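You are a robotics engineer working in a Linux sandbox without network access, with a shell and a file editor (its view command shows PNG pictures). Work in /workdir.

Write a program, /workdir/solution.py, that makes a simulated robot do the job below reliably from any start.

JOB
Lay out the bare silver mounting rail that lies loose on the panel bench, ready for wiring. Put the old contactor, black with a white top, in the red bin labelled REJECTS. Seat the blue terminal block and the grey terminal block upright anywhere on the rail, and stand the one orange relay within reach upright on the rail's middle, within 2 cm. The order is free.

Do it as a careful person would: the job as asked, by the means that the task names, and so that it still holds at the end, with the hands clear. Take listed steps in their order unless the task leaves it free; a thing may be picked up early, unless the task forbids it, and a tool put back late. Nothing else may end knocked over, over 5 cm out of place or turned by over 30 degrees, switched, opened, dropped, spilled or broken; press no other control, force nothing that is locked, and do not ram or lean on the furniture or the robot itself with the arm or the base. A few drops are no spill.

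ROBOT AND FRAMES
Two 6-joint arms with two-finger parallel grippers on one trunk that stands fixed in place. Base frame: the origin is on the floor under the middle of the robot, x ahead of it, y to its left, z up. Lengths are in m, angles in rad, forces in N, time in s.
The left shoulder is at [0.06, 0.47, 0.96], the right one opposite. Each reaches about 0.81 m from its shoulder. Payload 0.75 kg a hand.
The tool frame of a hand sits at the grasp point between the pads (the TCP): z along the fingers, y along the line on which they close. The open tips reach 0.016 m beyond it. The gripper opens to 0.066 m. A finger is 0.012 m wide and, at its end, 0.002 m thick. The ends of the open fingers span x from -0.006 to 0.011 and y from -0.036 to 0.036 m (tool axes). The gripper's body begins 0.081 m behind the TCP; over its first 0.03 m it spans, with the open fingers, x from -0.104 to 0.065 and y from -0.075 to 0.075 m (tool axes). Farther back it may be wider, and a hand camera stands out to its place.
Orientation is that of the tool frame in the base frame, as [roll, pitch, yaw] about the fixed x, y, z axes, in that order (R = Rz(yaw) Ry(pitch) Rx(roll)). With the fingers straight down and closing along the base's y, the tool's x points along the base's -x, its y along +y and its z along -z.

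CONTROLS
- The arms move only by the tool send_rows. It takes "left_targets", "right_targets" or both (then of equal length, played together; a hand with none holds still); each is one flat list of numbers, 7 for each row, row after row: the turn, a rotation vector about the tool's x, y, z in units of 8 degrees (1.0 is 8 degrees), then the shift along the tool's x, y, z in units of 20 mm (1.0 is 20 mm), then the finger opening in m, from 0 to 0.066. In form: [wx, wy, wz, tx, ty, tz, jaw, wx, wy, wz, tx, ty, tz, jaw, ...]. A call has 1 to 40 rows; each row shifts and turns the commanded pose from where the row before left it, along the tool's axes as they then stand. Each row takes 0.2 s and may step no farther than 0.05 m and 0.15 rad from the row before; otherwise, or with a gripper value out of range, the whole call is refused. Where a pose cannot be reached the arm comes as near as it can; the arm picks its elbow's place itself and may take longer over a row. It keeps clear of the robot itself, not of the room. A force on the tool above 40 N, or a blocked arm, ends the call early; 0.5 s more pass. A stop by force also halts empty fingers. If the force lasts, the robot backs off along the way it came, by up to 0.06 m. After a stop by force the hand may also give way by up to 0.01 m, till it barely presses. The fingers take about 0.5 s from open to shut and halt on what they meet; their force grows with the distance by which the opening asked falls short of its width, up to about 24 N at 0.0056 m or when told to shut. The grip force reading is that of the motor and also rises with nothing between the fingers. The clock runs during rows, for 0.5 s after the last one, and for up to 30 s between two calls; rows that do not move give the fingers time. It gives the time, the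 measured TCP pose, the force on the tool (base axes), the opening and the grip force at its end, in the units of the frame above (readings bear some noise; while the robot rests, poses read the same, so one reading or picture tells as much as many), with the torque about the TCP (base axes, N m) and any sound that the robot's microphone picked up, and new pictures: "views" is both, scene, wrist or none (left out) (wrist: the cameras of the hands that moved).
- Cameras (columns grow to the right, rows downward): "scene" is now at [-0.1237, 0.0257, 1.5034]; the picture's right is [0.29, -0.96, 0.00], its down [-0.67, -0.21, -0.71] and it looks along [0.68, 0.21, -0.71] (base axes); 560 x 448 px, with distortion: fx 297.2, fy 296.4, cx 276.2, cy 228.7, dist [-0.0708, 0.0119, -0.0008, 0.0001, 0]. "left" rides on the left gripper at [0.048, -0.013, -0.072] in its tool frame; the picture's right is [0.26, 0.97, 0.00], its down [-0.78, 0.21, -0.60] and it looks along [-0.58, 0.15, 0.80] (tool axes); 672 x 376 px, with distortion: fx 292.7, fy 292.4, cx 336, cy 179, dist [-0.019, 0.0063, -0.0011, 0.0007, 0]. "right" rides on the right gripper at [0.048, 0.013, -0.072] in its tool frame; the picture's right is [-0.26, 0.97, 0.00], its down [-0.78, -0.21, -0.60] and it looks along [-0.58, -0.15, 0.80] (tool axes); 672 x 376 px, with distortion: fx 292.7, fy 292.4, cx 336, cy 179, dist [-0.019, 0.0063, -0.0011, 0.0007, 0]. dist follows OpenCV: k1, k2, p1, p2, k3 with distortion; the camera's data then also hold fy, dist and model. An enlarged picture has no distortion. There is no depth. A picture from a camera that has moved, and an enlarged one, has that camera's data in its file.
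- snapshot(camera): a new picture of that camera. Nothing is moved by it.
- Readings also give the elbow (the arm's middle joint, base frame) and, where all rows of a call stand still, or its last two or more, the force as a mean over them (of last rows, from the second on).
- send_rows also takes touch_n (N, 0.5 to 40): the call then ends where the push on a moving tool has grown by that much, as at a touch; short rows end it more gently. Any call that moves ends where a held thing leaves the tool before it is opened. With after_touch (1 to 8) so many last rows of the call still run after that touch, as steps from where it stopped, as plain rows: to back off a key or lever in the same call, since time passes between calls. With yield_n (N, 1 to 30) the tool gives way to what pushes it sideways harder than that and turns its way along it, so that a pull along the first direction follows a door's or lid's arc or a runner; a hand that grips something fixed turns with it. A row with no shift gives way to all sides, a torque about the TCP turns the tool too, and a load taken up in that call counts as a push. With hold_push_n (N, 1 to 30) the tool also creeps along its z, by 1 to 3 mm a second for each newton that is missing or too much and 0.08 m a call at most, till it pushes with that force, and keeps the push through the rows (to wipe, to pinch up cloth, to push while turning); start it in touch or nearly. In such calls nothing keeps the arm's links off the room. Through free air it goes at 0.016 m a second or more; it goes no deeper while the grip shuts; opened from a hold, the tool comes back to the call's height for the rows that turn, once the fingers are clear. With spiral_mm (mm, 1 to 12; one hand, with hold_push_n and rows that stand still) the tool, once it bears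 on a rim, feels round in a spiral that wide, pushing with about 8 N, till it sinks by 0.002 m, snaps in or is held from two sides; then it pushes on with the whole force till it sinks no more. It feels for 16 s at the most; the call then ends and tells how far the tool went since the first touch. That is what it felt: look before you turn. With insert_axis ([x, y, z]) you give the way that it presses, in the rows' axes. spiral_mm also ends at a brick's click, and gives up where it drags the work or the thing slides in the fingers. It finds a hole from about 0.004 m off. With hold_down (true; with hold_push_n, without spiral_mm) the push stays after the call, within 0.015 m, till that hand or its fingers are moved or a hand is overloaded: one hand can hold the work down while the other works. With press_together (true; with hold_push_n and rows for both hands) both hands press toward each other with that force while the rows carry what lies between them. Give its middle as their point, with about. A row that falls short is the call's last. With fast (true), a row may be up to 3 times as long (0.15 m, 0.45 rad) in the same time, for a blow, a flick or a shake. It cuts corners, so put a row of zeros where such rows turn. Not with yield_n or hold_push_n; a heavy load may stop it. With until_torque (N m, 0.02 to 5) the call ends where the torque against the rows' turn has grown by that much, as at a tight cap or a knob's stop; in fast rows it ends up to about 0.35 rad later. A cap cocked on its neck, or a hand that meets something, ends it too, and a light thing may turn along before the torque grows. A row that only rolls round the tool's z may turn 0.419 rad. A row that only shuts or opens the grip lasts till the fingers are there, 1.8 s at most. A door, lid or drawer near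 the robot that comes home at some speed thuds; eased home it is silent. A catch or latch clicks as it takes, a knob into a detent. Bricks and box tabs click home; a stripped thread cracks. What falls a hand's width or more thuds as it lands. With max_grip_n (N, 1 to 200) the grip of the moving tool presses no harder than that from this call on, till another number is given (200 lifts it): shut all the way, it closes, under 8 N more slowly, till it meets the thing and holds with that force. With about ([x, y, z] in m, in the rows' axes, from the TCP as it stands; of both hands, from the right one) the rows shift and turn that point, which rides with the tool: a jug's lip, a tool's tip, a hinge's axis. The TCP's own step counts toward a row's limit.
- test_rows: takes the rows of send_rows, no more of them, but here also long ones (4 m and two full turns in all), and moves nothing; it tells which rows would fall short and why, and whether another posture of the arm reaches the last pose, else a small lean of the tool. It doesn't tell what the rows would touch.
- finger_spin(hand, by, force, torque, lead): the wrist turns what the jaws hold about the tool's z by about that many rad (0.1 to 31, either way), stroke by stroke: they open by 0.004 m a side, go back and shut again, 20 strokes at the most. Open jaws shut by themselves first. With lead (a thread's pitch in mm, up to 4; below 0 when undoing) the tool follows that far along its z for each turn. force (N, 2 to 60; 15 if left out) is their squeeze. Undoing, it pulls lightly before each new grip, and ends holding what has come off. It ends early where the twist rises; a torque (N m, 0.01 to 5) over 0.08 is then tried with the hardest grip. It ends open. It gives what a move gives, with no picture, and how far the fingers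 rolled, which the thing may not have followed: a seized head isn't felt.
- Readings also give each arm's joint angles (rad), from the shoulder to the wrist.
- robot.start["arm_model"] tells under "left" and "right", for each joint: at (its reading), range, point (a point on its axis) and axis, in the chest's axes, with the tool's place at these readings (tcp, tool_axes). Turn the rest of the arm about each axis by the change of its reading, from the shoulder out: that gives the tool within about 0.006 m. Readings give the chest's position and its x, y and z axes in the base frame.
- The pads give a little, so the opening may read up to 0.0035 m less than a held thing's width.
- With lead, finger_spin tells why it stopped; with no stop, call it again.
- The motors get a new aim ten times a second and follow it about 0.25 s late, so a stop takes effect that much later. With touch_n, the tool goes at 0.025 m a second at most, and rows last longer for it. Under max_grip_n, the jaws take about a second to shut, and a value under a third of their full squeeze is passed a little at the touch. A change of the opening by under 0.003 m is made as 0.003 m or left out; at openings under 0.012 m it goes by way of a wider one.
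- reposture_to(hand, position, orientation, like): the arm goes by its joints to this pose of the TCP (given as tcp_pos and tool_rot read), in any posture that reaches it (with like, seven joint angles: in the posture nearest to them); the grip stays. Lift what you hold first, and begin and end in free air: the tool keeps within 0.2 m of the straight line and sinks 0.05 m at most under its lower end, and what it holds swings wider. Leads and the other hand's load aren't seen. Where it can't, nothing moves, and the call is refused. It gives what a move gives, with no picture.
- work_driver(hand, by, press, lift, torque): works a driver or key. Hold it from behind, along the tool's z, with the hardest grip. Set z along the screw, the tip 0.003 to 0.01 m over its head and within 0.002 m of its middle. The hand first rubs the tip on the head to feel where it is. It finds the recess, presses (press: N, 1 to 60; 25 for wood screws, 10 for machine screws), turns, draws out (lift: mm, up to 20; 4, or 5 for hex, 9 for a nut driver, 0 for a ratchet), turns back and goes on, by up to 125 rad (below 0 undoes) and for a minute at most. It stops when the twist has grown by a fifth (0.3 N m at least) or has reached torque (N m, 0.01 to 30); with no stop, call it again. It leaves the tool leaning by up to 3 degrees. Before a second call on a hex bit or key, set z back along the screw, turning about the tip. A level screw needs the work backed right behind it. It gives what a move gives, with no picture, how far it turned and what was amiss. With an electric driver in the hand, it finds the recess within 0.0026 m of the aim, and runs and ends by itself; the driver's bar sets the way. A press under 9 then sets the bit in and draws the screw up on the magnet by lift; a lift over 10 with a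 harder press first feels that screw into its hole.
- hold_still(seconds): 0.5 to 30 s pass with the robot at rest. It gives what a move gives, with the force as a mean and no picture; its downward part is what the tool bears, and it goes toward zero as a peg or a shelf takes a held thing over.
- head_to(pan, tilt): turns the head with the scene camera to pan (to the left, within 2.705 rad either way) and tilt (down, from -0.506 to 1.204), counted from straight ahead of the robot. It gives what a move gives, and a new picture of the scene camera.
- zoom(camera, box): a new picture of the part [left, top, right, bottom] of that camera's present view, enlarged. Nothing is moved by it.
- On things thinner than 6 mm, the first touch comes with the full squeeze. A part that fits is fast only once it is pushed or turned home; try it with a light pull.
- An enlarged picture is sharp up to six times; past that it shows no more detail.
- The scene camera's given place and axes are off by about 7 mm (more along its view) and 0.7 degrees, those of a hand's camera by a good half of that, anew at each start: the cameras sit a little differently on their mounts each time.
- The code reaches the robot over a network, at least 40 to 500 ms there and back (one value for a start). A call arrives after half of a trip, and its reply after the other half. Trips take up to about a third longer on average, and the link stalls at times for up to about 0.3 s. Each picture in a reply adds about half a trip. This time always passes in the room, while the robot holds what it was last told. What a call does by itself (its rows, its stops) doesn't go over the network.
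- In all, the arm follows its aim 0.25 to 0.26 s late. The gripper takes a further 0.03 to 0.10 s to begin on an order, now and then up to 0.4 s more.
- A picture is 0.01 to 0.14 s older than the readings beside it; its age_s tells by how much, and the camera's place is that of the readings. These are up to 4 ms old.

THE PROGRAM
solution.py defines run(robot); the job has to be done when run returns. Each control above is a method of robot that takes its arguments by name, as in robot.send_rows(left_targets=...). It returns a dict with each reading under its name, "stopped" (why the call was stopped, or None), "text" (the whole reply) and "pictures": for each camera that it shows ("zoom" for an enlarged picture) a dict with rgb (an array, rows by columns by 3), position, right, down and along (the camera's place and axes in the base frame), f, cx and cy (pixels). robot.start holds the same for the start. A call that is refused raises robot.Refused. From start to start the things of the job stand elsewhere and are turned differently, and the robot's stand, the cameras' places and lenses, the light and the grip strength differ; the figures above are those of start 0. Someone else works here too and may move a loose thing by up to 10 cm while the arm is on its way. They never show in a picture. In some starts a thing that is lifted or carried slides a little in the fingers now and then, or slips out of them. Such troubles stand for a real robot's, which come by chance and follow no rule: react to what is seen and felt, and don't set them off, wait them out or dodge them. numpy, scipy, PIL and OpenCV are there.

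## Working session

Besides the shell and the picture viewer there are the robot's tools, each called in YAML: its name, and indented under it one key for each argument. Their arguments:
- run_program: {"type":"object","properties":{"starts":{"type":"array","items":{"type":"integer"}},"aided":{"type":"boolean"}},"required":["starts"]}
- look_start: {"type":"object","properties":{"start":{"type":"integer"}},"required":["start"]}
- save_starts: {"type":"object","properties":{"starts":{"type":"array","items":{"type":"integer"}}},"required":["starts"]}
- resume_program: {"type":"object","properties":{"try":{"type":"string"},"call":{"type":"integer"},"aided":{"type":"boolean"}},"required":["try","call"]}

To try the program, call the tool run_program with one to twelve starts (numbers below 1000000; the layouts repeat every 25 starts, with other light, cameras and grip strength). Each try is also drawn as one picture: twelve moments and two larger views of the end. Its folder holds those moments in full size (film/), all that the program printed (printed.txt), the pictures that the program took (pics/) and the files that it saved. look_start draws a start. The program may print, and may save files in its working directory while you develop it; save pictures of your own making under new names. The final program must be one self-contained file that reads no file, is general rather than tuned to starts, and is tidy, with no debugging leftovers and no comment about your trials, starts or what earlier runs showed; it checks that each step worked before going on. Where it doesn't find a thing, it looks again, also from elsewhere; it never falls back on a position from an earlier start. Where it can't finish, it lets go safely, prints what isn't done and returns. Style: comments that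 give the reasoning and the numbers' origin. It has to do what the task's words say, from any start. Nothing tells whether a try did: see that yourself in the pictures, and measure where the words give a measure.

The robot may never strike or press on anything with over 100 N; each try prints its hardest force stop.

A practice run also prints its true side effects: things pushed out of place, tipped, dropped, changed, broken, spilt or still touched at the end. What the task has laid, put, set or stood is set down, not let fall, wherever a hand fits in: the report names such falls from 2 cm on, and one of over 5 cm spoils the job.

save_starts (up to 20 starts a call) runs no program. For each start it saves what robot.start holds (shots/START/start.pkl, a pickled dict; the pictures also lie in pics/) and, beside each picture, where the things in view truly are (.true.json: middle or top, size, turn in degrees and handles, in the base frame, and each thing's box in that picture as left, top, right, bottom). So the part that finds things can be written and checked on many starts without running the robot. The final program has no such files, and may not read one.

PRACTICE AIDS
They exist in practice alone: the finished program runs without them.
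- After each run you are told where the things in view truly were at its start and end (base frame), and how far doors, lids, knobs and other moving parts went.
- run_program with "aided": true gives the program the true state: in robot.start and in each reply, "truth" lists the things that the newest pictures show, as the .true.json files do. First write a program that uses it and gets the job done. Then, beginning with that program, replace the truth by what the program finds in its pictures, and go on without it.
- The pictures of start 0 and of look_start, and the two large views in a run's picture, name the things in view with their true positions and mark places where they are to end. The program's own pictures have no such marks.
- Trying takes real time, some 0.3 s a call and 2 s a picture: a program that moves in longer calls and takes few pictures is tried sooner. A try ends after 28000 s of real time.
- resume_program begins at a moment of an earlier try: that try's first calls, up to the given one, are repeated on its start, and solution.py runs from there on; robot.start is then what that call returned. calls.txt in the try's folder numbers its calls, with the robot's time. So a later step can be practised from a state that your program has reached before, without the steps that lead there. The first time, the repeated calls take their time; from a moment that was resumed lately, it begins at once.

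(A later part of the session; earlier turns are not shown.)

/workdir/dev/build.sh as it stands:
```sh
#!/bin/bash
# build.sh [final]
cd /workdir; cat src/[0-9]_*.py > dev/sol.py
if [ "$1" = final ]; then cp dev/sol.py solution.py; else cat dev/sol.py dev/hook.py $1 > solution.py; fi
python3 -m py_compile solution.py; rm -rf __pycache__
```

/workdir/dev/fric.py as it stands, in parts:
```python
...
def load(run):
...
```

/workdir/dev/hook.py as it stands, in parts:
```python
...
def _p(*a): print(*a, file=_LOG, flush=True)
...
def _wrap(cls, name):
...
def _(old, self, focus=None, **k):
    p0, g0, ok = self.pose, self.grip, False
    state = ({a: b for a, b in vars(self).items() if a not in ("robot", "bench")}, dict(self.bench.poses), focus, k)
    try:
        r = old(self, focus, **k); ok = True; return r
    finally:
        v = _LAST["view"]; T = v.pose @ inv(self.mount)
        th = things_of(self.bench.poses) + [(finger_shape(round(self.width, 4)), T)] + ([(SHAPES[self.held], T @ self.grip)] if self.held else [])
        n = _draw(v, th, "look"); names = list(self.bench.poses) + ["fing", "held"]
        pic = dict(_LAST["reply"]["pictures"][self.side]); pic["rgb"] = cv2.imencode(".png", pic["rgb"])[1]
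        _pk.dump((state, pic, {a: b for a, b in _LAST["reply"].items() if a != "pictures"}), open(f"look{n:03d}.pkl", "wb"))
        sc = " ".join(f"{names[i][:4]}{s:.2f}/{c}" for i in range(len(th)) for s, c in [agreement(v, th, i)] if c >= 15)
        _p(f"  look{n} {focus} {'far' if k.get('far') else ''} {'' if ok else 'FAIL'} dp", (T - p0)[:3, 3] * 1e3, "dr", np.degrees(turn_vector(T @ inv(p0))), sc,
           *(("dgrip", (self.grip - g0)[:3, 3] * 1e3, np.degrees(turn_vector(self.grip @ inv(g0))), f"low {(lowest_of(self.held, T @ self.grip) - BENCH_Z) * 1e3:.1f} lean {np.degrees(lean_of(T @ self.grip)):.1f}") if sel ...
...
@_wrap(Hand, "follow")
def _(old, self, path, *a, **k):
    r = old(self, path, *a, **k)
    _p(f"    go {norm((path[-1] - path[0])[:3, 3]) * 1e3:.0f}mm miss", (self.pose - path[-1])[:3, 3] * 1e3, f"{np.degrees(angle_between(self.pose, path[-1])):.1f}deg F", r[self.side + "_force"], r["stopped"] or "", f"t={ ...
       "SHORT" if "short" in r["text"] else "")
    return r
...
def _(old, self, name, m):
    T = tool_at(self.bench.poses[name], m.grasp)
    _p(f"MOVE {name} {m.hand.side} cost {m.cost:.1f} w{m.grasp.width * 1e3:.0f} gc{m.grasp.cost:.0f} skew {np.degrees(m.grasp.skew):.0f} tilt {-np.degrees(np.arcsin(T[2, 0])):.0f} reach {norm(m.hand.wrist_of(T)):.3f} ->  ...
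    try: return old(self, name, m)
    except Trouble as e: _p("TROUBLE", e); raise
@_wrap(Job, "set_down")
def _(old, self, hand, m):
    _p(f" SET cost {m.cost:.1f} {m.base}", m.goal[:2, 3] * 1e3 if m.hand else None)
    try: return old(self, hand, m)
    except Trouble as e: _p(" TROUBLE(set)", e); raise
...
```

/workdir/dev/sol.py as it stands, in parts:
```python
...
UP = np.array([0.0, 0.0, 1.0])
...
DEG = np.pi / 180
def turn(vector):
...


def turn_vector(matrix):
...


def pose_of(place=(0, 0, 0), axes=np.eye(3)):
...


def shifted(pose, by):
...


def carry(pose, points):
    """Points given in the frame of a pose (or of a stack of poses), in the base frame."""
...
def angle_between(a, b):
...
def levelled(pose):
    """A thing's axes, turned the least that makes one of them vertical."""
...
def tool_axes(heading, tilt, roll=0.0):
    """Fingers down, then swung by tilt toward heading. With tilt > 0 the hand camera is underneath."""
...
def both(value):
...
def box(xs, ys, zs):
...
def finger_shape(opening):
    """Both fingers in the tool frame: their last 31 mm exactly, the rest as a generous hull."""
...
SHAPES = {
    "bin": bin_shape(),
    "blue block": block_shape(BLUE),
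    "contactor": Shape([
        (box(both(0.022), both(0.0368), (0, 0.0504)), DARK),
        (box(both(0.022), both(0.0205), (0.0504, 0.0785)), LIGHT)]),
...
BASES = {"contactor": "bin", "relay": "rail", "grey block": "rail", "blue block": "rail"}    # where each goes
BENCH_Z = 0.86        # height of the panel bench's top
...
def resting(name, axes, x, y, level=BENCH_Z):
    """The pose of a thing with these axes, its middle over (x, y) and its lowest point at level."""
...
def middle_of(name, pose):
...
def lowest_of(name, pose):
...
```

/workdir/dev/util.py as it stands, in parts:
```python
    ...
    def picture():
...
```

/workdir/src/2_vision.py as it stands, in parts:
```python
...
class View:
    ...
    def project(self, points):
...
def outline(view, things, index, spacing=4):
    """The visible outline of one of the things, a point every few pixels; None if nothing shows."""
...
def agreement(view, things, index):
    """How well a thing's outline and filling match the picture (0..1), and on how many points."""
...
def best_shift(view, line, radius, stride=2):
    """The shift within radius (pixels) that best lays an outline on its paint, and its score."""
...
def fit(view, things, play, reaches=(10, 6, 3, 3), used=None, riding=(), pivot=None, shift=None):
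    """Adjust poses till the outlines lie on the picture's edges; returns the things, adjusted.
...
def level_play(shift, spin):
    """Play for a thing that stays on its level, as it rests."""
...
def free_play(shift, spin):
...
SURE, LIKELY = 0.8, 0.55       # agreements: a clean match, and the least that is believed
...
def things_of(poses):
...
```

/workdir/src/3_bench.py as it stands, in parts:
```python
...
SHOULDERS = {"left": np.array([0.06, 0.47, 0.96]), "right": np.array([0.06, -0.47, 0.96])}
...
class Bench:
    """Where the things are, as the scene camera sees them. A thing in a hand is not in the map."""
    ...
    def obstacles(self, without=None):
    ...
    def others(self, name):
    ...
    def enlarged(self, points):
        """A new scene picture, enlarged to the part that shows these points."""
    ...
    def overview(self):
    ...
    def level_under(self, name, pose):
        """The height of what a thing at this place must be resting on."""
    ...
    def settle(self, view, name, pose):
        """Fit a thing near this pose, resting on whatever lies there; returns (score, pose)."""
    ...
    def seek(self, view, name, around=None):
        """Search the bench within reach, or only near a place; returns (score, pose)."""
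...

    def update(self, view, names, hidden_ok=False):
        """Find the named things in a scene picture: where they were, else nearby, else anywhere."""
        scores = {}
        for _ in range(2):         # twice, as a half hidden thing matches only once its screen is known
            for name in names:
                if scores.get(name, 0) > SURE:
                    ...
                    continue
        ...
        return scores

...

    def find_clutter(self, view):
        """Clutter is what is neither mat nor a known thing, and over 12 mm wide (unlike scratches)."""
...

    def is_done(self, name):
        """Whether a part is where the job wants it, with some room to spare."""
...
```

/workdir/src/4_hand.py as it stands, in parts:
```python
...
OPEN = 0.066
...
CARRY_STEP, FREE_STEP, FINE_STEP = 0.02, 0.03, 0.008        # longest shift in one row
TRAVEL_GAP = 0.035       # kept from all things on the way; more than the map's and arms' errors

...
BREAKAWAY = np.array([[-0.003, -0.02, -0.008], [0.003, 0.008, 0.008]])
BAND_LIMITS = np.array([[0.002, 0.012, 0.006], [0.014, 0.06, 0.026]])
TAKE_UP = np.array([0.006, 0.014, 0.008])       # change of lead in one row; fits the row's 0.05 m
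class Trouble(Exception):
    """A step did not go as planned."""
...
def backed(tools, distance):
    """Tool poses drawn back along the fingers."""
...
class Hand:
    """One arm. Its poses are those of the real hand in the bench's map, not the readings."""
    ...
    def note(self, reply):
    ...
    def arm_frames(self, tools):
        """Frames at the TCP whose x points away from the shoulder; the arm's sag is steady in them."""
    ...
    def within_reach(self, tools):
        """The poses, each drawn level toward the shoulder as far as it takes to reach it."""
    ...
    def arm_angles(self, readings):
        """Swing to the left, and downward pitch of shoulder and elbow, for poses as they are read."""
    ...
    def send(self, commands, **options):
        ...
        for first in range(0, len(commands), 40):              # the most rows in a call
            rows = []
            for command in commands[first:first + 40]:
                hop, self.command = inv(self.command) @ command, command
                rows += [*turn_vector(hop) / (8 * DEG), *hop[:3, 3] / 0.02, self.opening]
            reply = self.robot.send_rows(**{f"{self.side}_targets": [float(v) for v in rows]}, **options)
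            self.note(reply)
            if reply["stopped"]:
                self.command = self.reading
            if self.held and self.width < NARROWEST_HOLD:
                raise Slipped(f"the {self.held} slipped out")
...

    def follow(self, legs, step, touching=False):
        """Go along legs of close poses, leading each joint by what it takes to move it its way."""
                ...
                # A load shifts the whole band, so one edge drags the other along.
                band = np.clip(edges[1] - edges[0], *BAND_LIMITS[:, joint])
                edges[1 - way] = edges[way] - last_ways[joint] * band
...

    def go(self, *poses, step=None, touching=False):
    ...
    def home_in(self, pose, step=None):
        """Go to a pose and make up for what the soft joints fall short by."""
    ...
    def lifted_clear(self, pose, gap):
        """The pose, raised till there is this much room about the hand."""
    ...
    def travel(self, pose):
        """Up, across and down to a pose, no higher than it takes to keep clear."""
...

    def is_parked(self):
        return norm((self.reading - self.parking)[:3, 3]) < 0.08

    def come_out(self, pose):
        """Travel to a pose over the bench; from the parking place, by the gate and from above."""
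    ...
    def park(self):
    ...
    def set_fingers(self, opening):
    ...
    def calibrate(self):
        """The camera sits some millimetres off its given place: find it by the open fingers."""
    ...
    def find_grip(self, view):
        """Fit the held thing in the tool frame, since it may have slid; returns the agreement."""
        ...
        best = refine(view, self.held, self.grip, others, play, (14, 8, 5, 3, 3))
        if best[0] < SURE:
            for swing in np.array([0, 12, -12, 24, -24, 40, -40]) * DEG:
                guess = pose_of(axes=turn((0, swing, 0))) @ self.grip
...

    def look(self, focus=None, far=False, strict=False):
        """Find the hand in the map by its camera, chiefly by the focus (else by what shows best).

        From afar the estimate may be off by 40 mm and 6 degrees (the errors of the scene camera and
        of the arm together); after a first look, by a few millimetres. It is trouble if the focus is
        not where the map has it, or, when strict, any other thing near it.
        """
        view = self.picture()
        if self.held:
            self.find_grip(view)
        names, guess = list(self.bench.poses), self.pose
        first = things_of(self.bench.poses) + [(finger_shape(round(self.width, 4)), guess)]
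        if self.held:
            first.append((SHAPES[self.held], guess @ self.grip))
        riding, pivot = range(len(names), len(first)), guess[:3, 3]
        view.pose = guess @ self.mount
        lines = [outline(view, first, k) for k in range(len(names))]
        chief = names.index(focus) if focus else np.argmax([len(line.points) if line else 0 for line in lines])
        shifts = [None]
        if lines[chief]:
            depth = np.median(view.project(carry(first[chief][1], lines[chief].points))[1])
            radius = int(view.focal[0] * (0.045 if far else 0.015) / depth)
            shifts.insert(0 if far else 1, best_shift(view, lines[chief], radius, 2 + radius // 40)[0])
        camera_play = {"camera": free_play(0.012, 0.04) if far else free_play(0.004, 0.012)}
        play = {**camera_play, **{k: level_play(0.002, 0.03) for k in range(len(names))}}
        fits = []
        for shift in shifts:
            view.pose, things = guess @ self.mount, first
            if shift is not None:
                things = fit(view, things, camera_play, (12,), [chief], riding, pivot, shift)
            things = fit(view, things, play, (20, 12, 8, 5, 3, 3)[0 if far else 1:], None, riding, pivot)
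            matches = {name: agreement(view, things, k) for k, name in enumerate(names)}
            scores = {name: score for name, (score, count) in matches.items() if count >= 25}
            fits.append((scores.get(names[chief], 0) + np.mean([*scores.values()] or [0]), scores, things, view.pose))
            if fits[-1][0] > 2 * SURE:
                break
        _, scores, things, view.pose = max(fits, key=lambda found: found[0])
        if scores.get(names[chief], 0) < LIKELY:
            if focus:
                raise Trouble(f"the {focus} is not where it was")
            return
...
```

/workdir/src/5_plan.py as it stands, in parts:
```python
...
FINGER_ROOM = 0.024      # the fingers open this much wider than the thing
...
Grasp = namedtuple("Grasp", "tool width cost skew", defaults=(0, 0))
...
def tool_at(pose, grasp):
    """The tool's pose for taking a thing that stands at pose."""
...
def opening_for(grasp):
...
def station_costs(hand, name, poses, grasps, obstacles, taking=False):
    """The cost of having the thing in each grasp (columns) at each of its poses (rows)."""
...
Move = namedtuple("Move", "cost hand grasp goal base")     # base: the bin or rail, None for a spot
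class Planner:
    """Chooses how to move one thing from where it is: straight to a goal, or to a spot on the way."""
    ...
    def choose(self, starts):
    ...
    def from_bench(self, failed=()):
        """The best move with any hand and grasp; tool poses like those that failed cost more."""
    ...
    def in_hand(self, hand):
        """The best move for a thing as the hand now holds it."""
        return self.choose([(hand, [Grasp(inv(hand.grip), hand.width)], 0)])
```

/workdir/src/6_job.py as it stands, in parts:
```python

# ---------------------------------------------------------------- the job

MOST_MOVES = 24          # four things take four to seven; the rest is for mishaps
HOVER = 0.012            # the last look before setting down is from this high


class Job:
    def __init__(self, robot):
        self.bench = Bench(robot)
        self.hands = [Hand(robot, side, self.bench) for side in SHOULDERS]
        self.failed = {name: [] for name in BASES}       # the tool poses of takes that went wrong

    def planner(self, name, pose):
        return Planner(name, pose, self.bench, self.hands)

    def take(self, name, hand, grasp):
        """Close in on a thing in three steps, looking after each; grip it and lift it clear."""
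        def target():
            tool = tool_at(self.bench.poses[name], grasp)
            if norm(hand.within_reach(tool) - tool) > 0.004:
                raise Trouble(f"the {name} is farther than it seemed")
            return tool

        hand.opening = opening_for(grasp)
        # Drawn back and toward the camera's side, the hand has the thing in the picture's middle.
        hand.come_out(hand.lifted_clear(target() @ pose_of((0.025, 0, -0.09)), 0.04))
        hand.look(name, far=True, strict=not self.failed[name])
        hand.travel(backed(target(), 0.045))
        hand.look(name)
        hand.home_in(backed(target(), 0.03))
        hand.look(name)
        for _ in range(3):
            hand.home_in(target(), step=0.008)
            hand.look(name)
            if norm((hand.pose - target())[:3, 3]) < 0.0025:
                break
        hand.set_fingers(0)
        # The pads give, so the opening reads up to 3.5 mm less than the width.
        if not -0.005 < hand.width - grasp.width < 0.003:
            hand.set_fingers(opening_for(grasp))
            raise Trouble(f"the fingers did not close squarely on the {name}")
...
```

```bash
cd /workdir; python3 - <<'E'
s=open('src/4_hand.py').read()
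s=s.replace('''        if best[0] < SURE:
            for swing in''','''        if best[0] < 0.9:
            for swing in''')
a=s.index('    def look(self')
s=s[:a]+'''    def look(self, focus=None, far=False, strict=False):
        """Find the hand in the map by its camera, chiefly by the focus; tells whether that worked.

        From afar the estimate may be off by 40 mm and 6 degrees (the errors of the scene camera and
        of the arm together); after a first look, by a few millimetres. It is trouble if the focus is
        not where the map has it, or, when strict, any other thing near it. With no focus in view,
        the thing that shows best stands in for it.
        """
        view = self.picture()
        if self.held:
            self.find_grip(view)
        names, guess = list(self.bench.poses), self.pose
        first = things_of(self.bench.poses) + [(finger_shape(round(self.width, 4)), guess)]
        if self.held:
            first.append((SHAPES[self.held], guess @ self.grip))
        riding, pivot = range(len(names), len(first)), guess[:3, 3]
        view.pose = guess @ self.mount
        lines = [outline(view, first, k) for k in range(len(names))]
        counts = {name: len(line.points) for name, line in zip(names, lines) if line}
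        if max(counts.values(), default=0) < FEWEST_POINTS:
            return False
        chief = names.index(focus if counts.get(focus, 0) >= FEWEST_POINTS else max(counts, key=counts.get))
        depth = np.median(view.project(carry(first[chief][1], lines[chief].points))[1])
        radius = int(view.focal[0] * (0.045 if far else 0.015) / depth)
        shifts = [None]
        shifts.insert(0 if far else 1, best_shift(view, lines[chief], radius, 2 + radius // 40)[0])
        camera_play = {"camera": free_play(0.012, 0.04) if far else free_play(0.004, 0.012)}
        play = {**camera_play, **{k: level_play(0.002, 0.03) for k in range(len(names))}}
        fits = []
        for shift in shifts:
            view.pose, things = guess @ self.mount, first
            if shift is not None:
                things = fit(view, things, camera_play, (12,), [chief], riding, pivot, shift)
            things = fit(view, things, play, (20, 12, 8, 5, 3, 3)[0 if far else 1:], None, riding, pivot)
            matches = {name: agreement(view, things, k) for k, name in enumerate(names)}
            scores = {name: score for name, (score, count) in matches.items()
                      if count >= (FEWEST_POINTS // 2 if name == names[chief] else 2 * FEWEST_POINTS)}
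            fits.append((scores.get(names[chief], 0) + np.mean([*scores.values()] or [0]), scores, things, view.pose))
            if fits[-1][0] > 2 * SURE:
                break
        _, scores, things, view.pose = max(fits, key=lambda found: found[0])
        if scores.get(names[chief], 0) < LIKELY:
            if names[chief] == focus:
                raise Trouble(f"the {focus} is not where it was")
            return False
        for name, score in scores.items():
            if strict and score < 0.3 and norm(self.bench.poses[name][:3, 3] - pivot) < 0.25:
                raise Trouble(f"the {name} is not where it was")
        frame = self.arm_frames(self.reading)
        self.error = inv(frame) @ view.pose @ inv(self.mount) @ inv(self.reading) @ frame
        self.bench.poses.update({name: things[names.index(name)][1] for name in scores if scores[name] > LIKELY})
        return True
'''
s=s.replace('''TRAVEL_GAP = 0.035 ''','''FEWEST_POINTS = 14       # of outline (one every 4 pixels), for a thing to serve as a landmark
TRAVEL_GAP = 0.035 ''')
s=s.replace('''    def is_parked(self):''','''    def withdraw(self):
        """Back out along the fingers and upward, till the readings show that it has happened."""
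        start = self.pose
        for _ in range(3):
            self.go(shifted(backed(start, 0.01 if self.held else 0.035), 0.02 * UP), step=FINE_STEP)
            if (self.pose - start)[2, 3] > 0.016:
                break

    def is_parked(self):''')
s=s.replace('''            rows = []
            for command in commands[first:first + 40]:
                hop, self.command = inv(self.command) @ command, command
                rows += [*turn_vector(hop) / (8 * DEG), *hop[:3, 3] / 0.02, self.opening]
            reply = self.robot.send_rows(**{f"{self.side}_targets": [float(v) for v in rows]}, **options)
            self.note(reply)
            if reply["stopped"]:
                self.command = self.reading
''','''            poses = np.array([self.command, *commands[first:first + 40]])
            hops = inv(poses[:-1]) @ poses[1:]
            rows = np.column_stack([turn_vector(hops) / (8 * DEG), hops[:, :3, 3] / 0.02, [self.opening] * len(hops)])
            try:
                reply = self.robot.send_rows(**{f"{self.side}_targets": rows.ravel().tolist()}, **options)
            except self.robot.Refused as refusal:
                raise Trouble(f"the {self.side} arm refused: {refusal}") from refusal
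            self.note(reply)
            self.command = self.reading if reply["stopped"] else poses[-1]
''')
open('src/4_hand.py','w').write(s)

s=open('src/3_bench.py').read()
a=s.index('    def update(self'); b=s.index('    def find_clutter')
s=s[:a]+'''    def update(self, view, names, anywhere=True, least=LIKELY):
        """Find the named things in a picture: where they were, else nearby, else anywhere."""
        scores, sought_among = {}, {}
        for _ in range(2):         # twice, as a half hidden thing matches only once its screen is known
            for name in names:
                if scores.get(name, 0) > SURE:
                    self.poses[name] = self.settle(view, name, self.poses[name])[1]
                    continue
                last = self.poses.get(name)
                best = (0.0, None) if last is None else self.settle(view, name, last)
                if best[0] < SURE and sought_among.get(name) != set(self.others(name)):
                    sought_among[name] = set(self.others(name))
                    if last is not None:
                        nearby = self.seek(view, name, last[:3, 3])
                        best = nearby if nearby[0] > best[0] + 0.05 else best
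                    if best[0] < LIKELY and anywhere:
                        best = max(best, self.seek(view, name), key=lambda found: found[0])
                scores[name] = best[0]
                if best[0] > least:
                    self.poses[name] = best[1]
        return scores

    def glance(self):
        """Bring the map up to date with an arm in the picture: what it hides stays as it was."""
        return self.update(self.overview(), list(self.poses), anywhere=False, least=SURE)

    def survey(self):
        """Map the bench, with the arms out of the picture."""
        view = self.overview()
        scores = self.update(view, list(SHAPES))
        for name in [name for name in self.poses if scores[name] < SURE]:
            # A weak match gets a second chance, enlarged further.
            around = middle_of(name, self.poses[name]) + np.array(box(*[both(SHAPES[name].radius + 0.04)] * 2, [0]))
            scores[name] = max(scores[name], self.update(self.enlarged(around), [name], anywhere=False)[name])
            if scores[name] <= LIKELY:
                del self.poses[name]
        self.find_clutter(view)
        return scores

    def missing(self):
        return [name for name in SHAPES if name not in self.poses]

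'''+s[b:]
open('src/3_bench.py','w').write(s)

s=open('src/5_plan.py').read()
s=s.replace('''        """The best move for a thing as the hand now holds it."""
        return self.choose([(hand, [Grasp(inv(hand.grip), hand.width)], 0)])''','''        """The best move for a thing as the hand now holds it; with none, back to where it was."""
        move = self.choose([(hand, [Grasp(inv(hand.grip), hand.width)], 0)])
        return move if move.hand else self.back(hand)

    def back(self, hand):
        return Move(np.inf, hand, Grasp(inv(hand.grip), hand.width), self.pose, None)''')
open('src/5_plan.py','w').write(s)

open('src/6_job.py','w').write('''

# ---------------------------------------------------------------- the job

MOST_MOVES = 24          # four things take four to seven; the rest is for mishaps
HOVER = 0.012            # the last look before setting down is from this high
PRESS = 0.004            # aimed this far past a touch, the soft arm bears on it with about 1 N
OVER_ALL = 0.11          # above the bench: over the tallest thing, wherever that may have been put


class Job:
    def __init__(self, robot):
        self.bench = Bench(robot)
        self.hands = [Hand(robot, side, self.bench) for side in SHOULDERS]
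        self.failed = {name: [] for name in BASES}       # the tool poses of takes that went wrong

    def planner(self, name, pose):
        return Planner(name, pose, self.bench, self.hands)

    def take(self, name, hand, grasp):
        """Close in on a thing in three steps, looking after each; grip it and lift it clear."""
        def target():
            tool = tool_at(self.bench.poses[name], grasp)
            if norm(hand.within_reach(tool) - tool) > 0.004:
                raise Trouble(f"the {name} is farther than it seemed")
            return tool

        hand.opening = opening_for(grasp)
        # Drawn back and toward the camera's side, the hand has the thing in the picture's middle.
        hand.come_out(hand.lifted_clear(target() @ pose_of((0.025, 0, -0.09)), 0.04))
        if not hand.look(name, far=True, strict=not self.failed[name]):
            raise Trouble(f"the {name} does not show in the hand's camera")
        hand.travel(backed(target(), 0.045))
        hand.look(name)
        hand.home_in(backed(target(), 0.03), FINE_STEP)
        hand.look(name)
        for _ in range(3):
            hand.home_in(target(), FINE_STEP)
            hand.look(name)
            if norm((hand.pose - target())[:3, 3]) < 0.0025:
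                break
        hand.set_fingers(0)
        # The pads give, so the opening reads up to 3.5 mm less than the width.
        if not -0.005 < hand.width - grasp.width < 0.003:
            hand.set_fingers(opening_for(grasp))
            raise Trouble(f"the fingers did not close squarely on the {name}")
        hand.held, hand.grip = name, inv(grasp.tool)
        del self.bench.poses[name]
        hand.withdraw()
        hand.find_grip(hand.picture())

    def set_down(self, hand, move, strict=False):
        """Bring the held thing over its goal, line it up by sight and lower it till it bears."""
        name, planned_grip = hand.held, hand.grip
        relative = inv(self.bench.poses[move.base]) @ move.goal if move.base else move.goal

        def target(height):
            goal = self.bench.poses[move.base] @ relative if move.base else relative
            if np.isfinite(move.cost) and angle_between(hand.grip, planned_grip) > 8 * DEG and np.isinf(station_costs(
                    hand, name, goal[None], [Grasp(inv(hand.grip), hand.width)], self.bench.obstacles())).all():
                raise Trouble(f"the {name} has slid too far in the fingers")
            return shifted(goal @ inv(hand.grip), height * UP)

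        far = target(0.05) if move.base == "bin" else backed(target(0), 0.05)
        hand.travel(hand.lifted_clear(far, 0.025))
        seen = hand.look(move.base, far=True, strict=strict)
        hand.travel(target(2 * HOVER))
        seen |= hand.look(move.base, far=not seen)
        if move.base and not seen:
            raise Trouble(f"the {move.base} does not show in the hand's camera")
        for _ in range(3):
            hand.home_in(target(HOVER), FINE_STEP)
            hand.look(move.base)
            if norm((hand.pose - target(HOVER))[:3, 3]) < 0.002:
                break
        # The joints' friction drowns so light a touch in the force reading. So it is down when the
        # camera shows no gap, or when the hand twice fails to follow.
        halts, gap = 0, HOVER
        for _ in range(10):
            aim = target(min(gap, 0) - PRESS * (1 + halts))
            hand.go(aim, step=0.004, touching=True)
            halts = halts + 1 if (hand.pose - aim)[2, 3] > PRESS * (0.6 + halts) else 0
            seen = hand.look(move.base)
            gap = (hand.pose - target(0))[2, 3]
            if (seen and move.base and gap < 0.0015) or halts == 2:
                break
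        if move.base and gap > 0.006:
            raise Trouble(f"the {name} does not go down")

    def deliver(self, hand, origin):
        """Set the held thing down. After trouble, step back, see what has changed and plan anew."""
        planner = self.planner(hand.held, origin)
        for attempt in range(3):
            try:
                return self.set_down(hand, planner.in_hand(hand), strict=attempt == 0)
            except Slipped:
                raise
            except Trouble as trouble:
                print(f"Trying again, as {trouble}.")
            ends = hand.pose, origin @ inv(hand.grip)
            hand.go(*(shifted(end, max(BENCH_Z + OVER_ALL - lowest_of(hand.held, end @ hand.grip), 0) * UP)
                      for end in ends))
            self.bench.glance()
            hand.find_grip(hand.picture())
            planner = self.planner(hand.held, origin)
        self.set_down(hand, planner.back(hand))

    def let_go(self, hand):
        """Open the fingers, and note where the thing should now be for the survey to check."""
        name, hand.held = hand.held, None
        pose = hand.pose @ hand.grip
        place = middle_of(name, pose)[:2]
        self.bench.poses[name] = resting(name, levelled(pose), *place, self.bench.level_under(name, pose))
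        hand.set_fingers(min(hand.width + FINGER_ROOM, OPEN))

    def move(self, name, move):
        hand, origin = move.hand, self.bench.poses[name]
        try:
            self.take(name, hand, move.grasp)
            self.deliver(hand, origin)
        except Trouble as trouble:
            print(f"Looking again, as {trouble}.")
            self.failed[name].append(tool_at(origin, move.grasp))
        if hand.held:
            self.let_go(hand)
        hand.withdraw()
        hand.park()

    def next_move(self):
        for name in BASES:
            if name in self.bench.poses and BASES[name] in self.bench.poses and not self.bench.is_done(name):
                move = self.planner(name, self.bench.poses[name]).from_bench(self.failed[name])
                if move.hand:
                    return name, move
        return None, None

    def do(self):
        for hand in self.hands:
            hand.park()
            hand.calibrate()
        self.bench.aim()
        for _ in range(MOST_MOVES):
            self.bench.survey()
            name, move = self.next_move()
            if not name:
                break
            self.move(name, move)


def run(robot):
    Job(robot).do()
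''')
s=open('dev/hook.py').read()
s=s.replace('''def _(old, self, path, *a, **k):
    r = old(self, path, *a, **k)
''','''def _(old, self, legs, *a, **k):
    r = old(self, legs, *a, **k); path = np.concatenate(legs)
''').replace('''f"t={r['t']:.0f}",
       "SHORT" if "short" in r["text"] else "")''','''f"t={r['t']:.0f}", "lead", (self.lead * 1e3).round().astype(int), "sh", (self.breakaway[:, 1] * 1e3).round().astype(int),
       "SHORT" if "short" in r["text"] else "")''').replace('''def _(old, self, hand, m):''','''def _(old, self, hand, m, **k):''').replace("old(self, hand, m)","old(self, hand, m, **k)")
s=s.replace('''    try: return old(self, name, m)
    except Trouble as e: _p("TROUBLE", e); raise''','''    return old(self, name, m)
@_wrap(Job, "take")
def _(old, self, *a):
    try: return old(self, *a)
    except Trouble as e: _p(" TROUBLE(take)", e); raise''')
s=s.replace('''r = old(self, focus, **k); ok = True; return r''','''r = old(self, focus, **k); ok = True if r else None; return r''').replace("""{'' if ok else 'FAIL'}""","""{'' if ok else 'UNSEEN' if ok is None else 'FAIL'}""")
open('dev/hook.py','w').write(s)
E
cd dev; ./build.sh; export OMP_NUM_THREADS=1; cat > t5.py <<'E'
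# ideal robot: checks rows' limits and that the code runs
from util import *
st,J=pickle.load(open('../runs/009_start12/rows.pkl','rb'))
st0=pickle.load(open(sorted(glob.glob('../shots/*/start.pkl'))[0],'rb'))
class R:
    start=st0; Refused=ValueError; T={}
    def send_rows(**k):
        h='left' if 'left_targets' in k else 'right'
        rows=np.reshape(k[h+'_targets'],(-1,7)); print(len(rows),(norm(rows[:,3:6],axis=1).max()*20).round(1),(norm(rows[:,:3],axis=1).max()*8*DEG).round(3),end=' | ')
        for row in rows: R.T[h]=R.T[h]@pose_of(row[3:6]*.02,turn(row[:3]*8*DEG))
        return {h+'_tcp_pos':R.T[h][:3,3],h+'_tool_rot':Rotation.from_matrix(R.T[h][:3,:3]).as_euler('xyz'),h+'_width':0.066,'stopped':None}
b=Bench(R); h=Hand(R,'left',b); R.T['left']=h.reading
print(h.arm_angles(h.reading)*1e3,st0['left_joint angles'])
h.park(); print((h.pose-h.parking)[:3,3]*1e3,h.breakaway*1e3)
h.error=pose_of((0.02,0.01,0),turn((0.05,0.03,0)))
T=pose_of((0.6,0.3,0.92),tool_axes(0,0.6)); h.come_out(T); print((h.pose-T)[:3,3]*1e3); h.home_in(T); print((h.pose-T)[:3,3]*1e3); h.withdraw()
E
python3 t5.py
```

```text
[-1041.9 -1154.    825.4] [1.042, 0.222, 0.0, 1.021, 0.003, 1.911, 1.04]
37 29.4 0.095 | [ 0.1  2.6 -0.3] [[ -3. -20.   0.]
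 [ -0.   0.   8.]]
38 29.2 0.097 | [-2.7 -0.7 -3. ]
4 3.0 0.006 | 5 5.6 0.008 | 4 6.6 0.012 | 4 9.2 0.018 | [ 1.7 -1.9  8.8]
10 7.5 0.006 | 
```

```bash
cd /workdir; python3 - <<'E'
s=open('src/4_hand.py').read()
s=s.replace("BAND_LIMITS = np.array([[0.002, 0.012, 0.006], [0.014, 0.06, 0.026]])","WIDEST_BAND = np.array([0.014, 0.06, 0.026])")
s=s.replace("np.clip(edges[1] - edges[0], *BAND_LIMITS[:, joint])","np.clip(edges[1] - edges[0], 0, WIDEST_BAND[joint])")
open('src/4_hand.py','w').write(s)
E
cd dev; ./build.sh; export OMP_NUM_THREADS=1; python3 t5.py
```

```text
[-1041.9 -1154.    825.4] [1.042, 0.222, 0.0, 1.021, 0.003, 1.911, 1.04]
37 29.4 0.095 | [ 0.1  2.6 -0.3] [[ -3. -20.   0.]
 [ -0.   0.   8.]]
38 29.2 0.097 | [-2.7 -0.7 -3. ]
4 2.1 0.004 | [-0.  0.  0.]
11 7.7 0.014 | 
```

run_program:
  starts: [12,23,5]

```text
start 12: the program ran to its end; ended at 268 s after 119 calls; force stops 0; side effects: none; picture: runs/011_start12/film.png
truly, at the start (base frame, m): contactor middle [0.52, 0.302, 0.9], turned 3.0 degrees; rejects bin top [0.347, 0.533, 0.863], turned -108.0 degrees; terminal block middle [0.317, 0.191, 0.882], turned -169.0 degrees; mounting rail middle [0.39, 0.272, 0.864], turned -90.0 degrees; terminal block middle [0.548, 0.414, 0.882], turned -40.0 degrees; relay middle [0.609, 0.322, 0.887], turned -102.0 degrees; picking bin middle [0.348, 0.532, 0.895], turned -108.0 degrees; cable gland middle [0.63, 0.572, 0.878], turned -90.0 degrees
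truly, at the end (base frame, m): contactor middle [0.347, 0.534, 0.903], turned 102.0 degrees; terminal block middle [0.391, 0.203, 0.889], turned -180.0 degrees; mounting rail middle [0.39, 0.272, 0.864], turned -90.0 degrees; terminal block middle [0.391, 0.342, 0.889], turned 0.0 degrees; relay middle [0.391, 0.272, 0.895], turned -90.0 degrees; picking bin middle [0.348, 0.532, 0.895], turned -108.0 degrees; insulated screwdriver middle [0.55, 0.741, 0.874], turned -90.0 degrees
truly, parts that move: marker printer print button slides from 0 (shut) to 4 (open) mm: -0 at the start, -0 to -0 on the way, -0 at the end; top panel bench drawer slides from 0 (shut) to 540 (open) mm: 0 at the start, 0 to 0 on the way, 0 at the end; marker printer power switch turns from 0 (shut) to 50 (open) degrees: -0 at the start, -0 to -0 on the way, -0 at the end; second panel bench drawer slides from 0 (shut) to 540 (open) mm: 0 at the start, 0 to 0 on the way, 0 at the end

start 23: the program ran to its end; ended at 333 s after 140 calls; force stops 0; side effects: none; picture: runs/011_start23/film.png
truly, at the start (base frame, m): contactor middle [0.385, -0.021, 0.9], turned 104.0 degrees; rejects bin top [0.616, 0.115, 0.863], turned 47.0 degrees; terminal block middle [0.248, -0.016, 0.882], turned -65.0 degrees; mounting rail middle [0.462, 0.03, 0.864], turned -37.0 degrees; terminal block middle [0.411, -0.111, 0.882], turned -79.0 degrees; relay middle [0.555, -0.177, 0.887], turned -84.0 degrees; picking bin middle [0.615, 0.116, 0.895], turned 47.0 degrees
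truly, at the end (base frame, m): contactor middle [0.602, 0.133, 0.903], turned 135.0 degrees; terminal block middle [0.519, -0.012, 0.889], turned -126.0 degrees; mounting rail middle [0.463, 0.03, 0.864], turned -37.0 degrees; terminal block middle [0.407, 0.075, 0.889], turned -127.0 degrees; relay middle [0.465, 0.031, 0.895], turned -37.0 degrees
truly, parts that move: top panel bench drawer slides from 0 (shut) to 540 (open) mm: 0 at the start, 0 to 0 on the way, 0 at the end; marker printer print button slides from 0 (shut) to 4 (open) mm: -0 at the start, -0 to -0 on the way, -0 at the end; marker printer power switch turns from 0 (shut) to 50 (open) degrees: -0 at the start, -0 to -0 on the way, -0 at the end; second panel bench drawer slides from 0 (shut) to 540 (open) mm: 0 at the start, 0 to 0 on the way, 0 at the end

start 5: the program ran to its end; ended at 307 s after 128 calls; force stops 0; side effects: none; picture: runs/011_start5/film.png
truly, at the start (base frame, m): contactor middle [0.344, -0.022, 0.9], turned -61.0 degrees; rejects bin top [0.573, 0.261, 0.863], turned 37.0 degrees; terminal block middle [0.369, 0.129, 0.882], turned -117.0 degrees; mounting rail middle [0.472, -0.006, 0.864], turned 42.0 degrees; terminal block middle [0.582, -0.021, 0.882], turned -26.0 degrees; relay middle [0.526, -0.143, 0.887], turned -174.0 degrees; picking bin middle [0.573, 0.261, 0.895], turned 37.0 degrees
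truly, at the end (base frame, m): contactor middle [0.574, 0.258, 0.903], turned -23.0 degrees; terminal block middle [0.526, 0.04, 0.889], turned -48.0 degrees; mounting rail middle [0.473, -0.006, 0.864], turned 42.0 degrees; terminal block middle [0.422, -0.05, 0.889], turned -48.0 degrees; relay middle [0.471, -0.006, 0.895], turned -138.0 degrees
truly, parts that move: top panel bench drawer slides from 0 (shut) to 540 (open) mm: 0 at the start, 0 to 0 on the way, 0 at the end; marker printer print button slides from 0 (shut) to 4 (open) mm: -0 at the start, -0 to -0 on the way, -0 at the end; marker printer power switch turns from 0 (shut) to 50 (open) degrees: -0 at the start, -0 to -0 on the way, -0 at the end; second panel bench drawer slides from 0 (shut) to 540 (open) mm: 0 at the start, 0 to 0 on the way, 0 at the end
```

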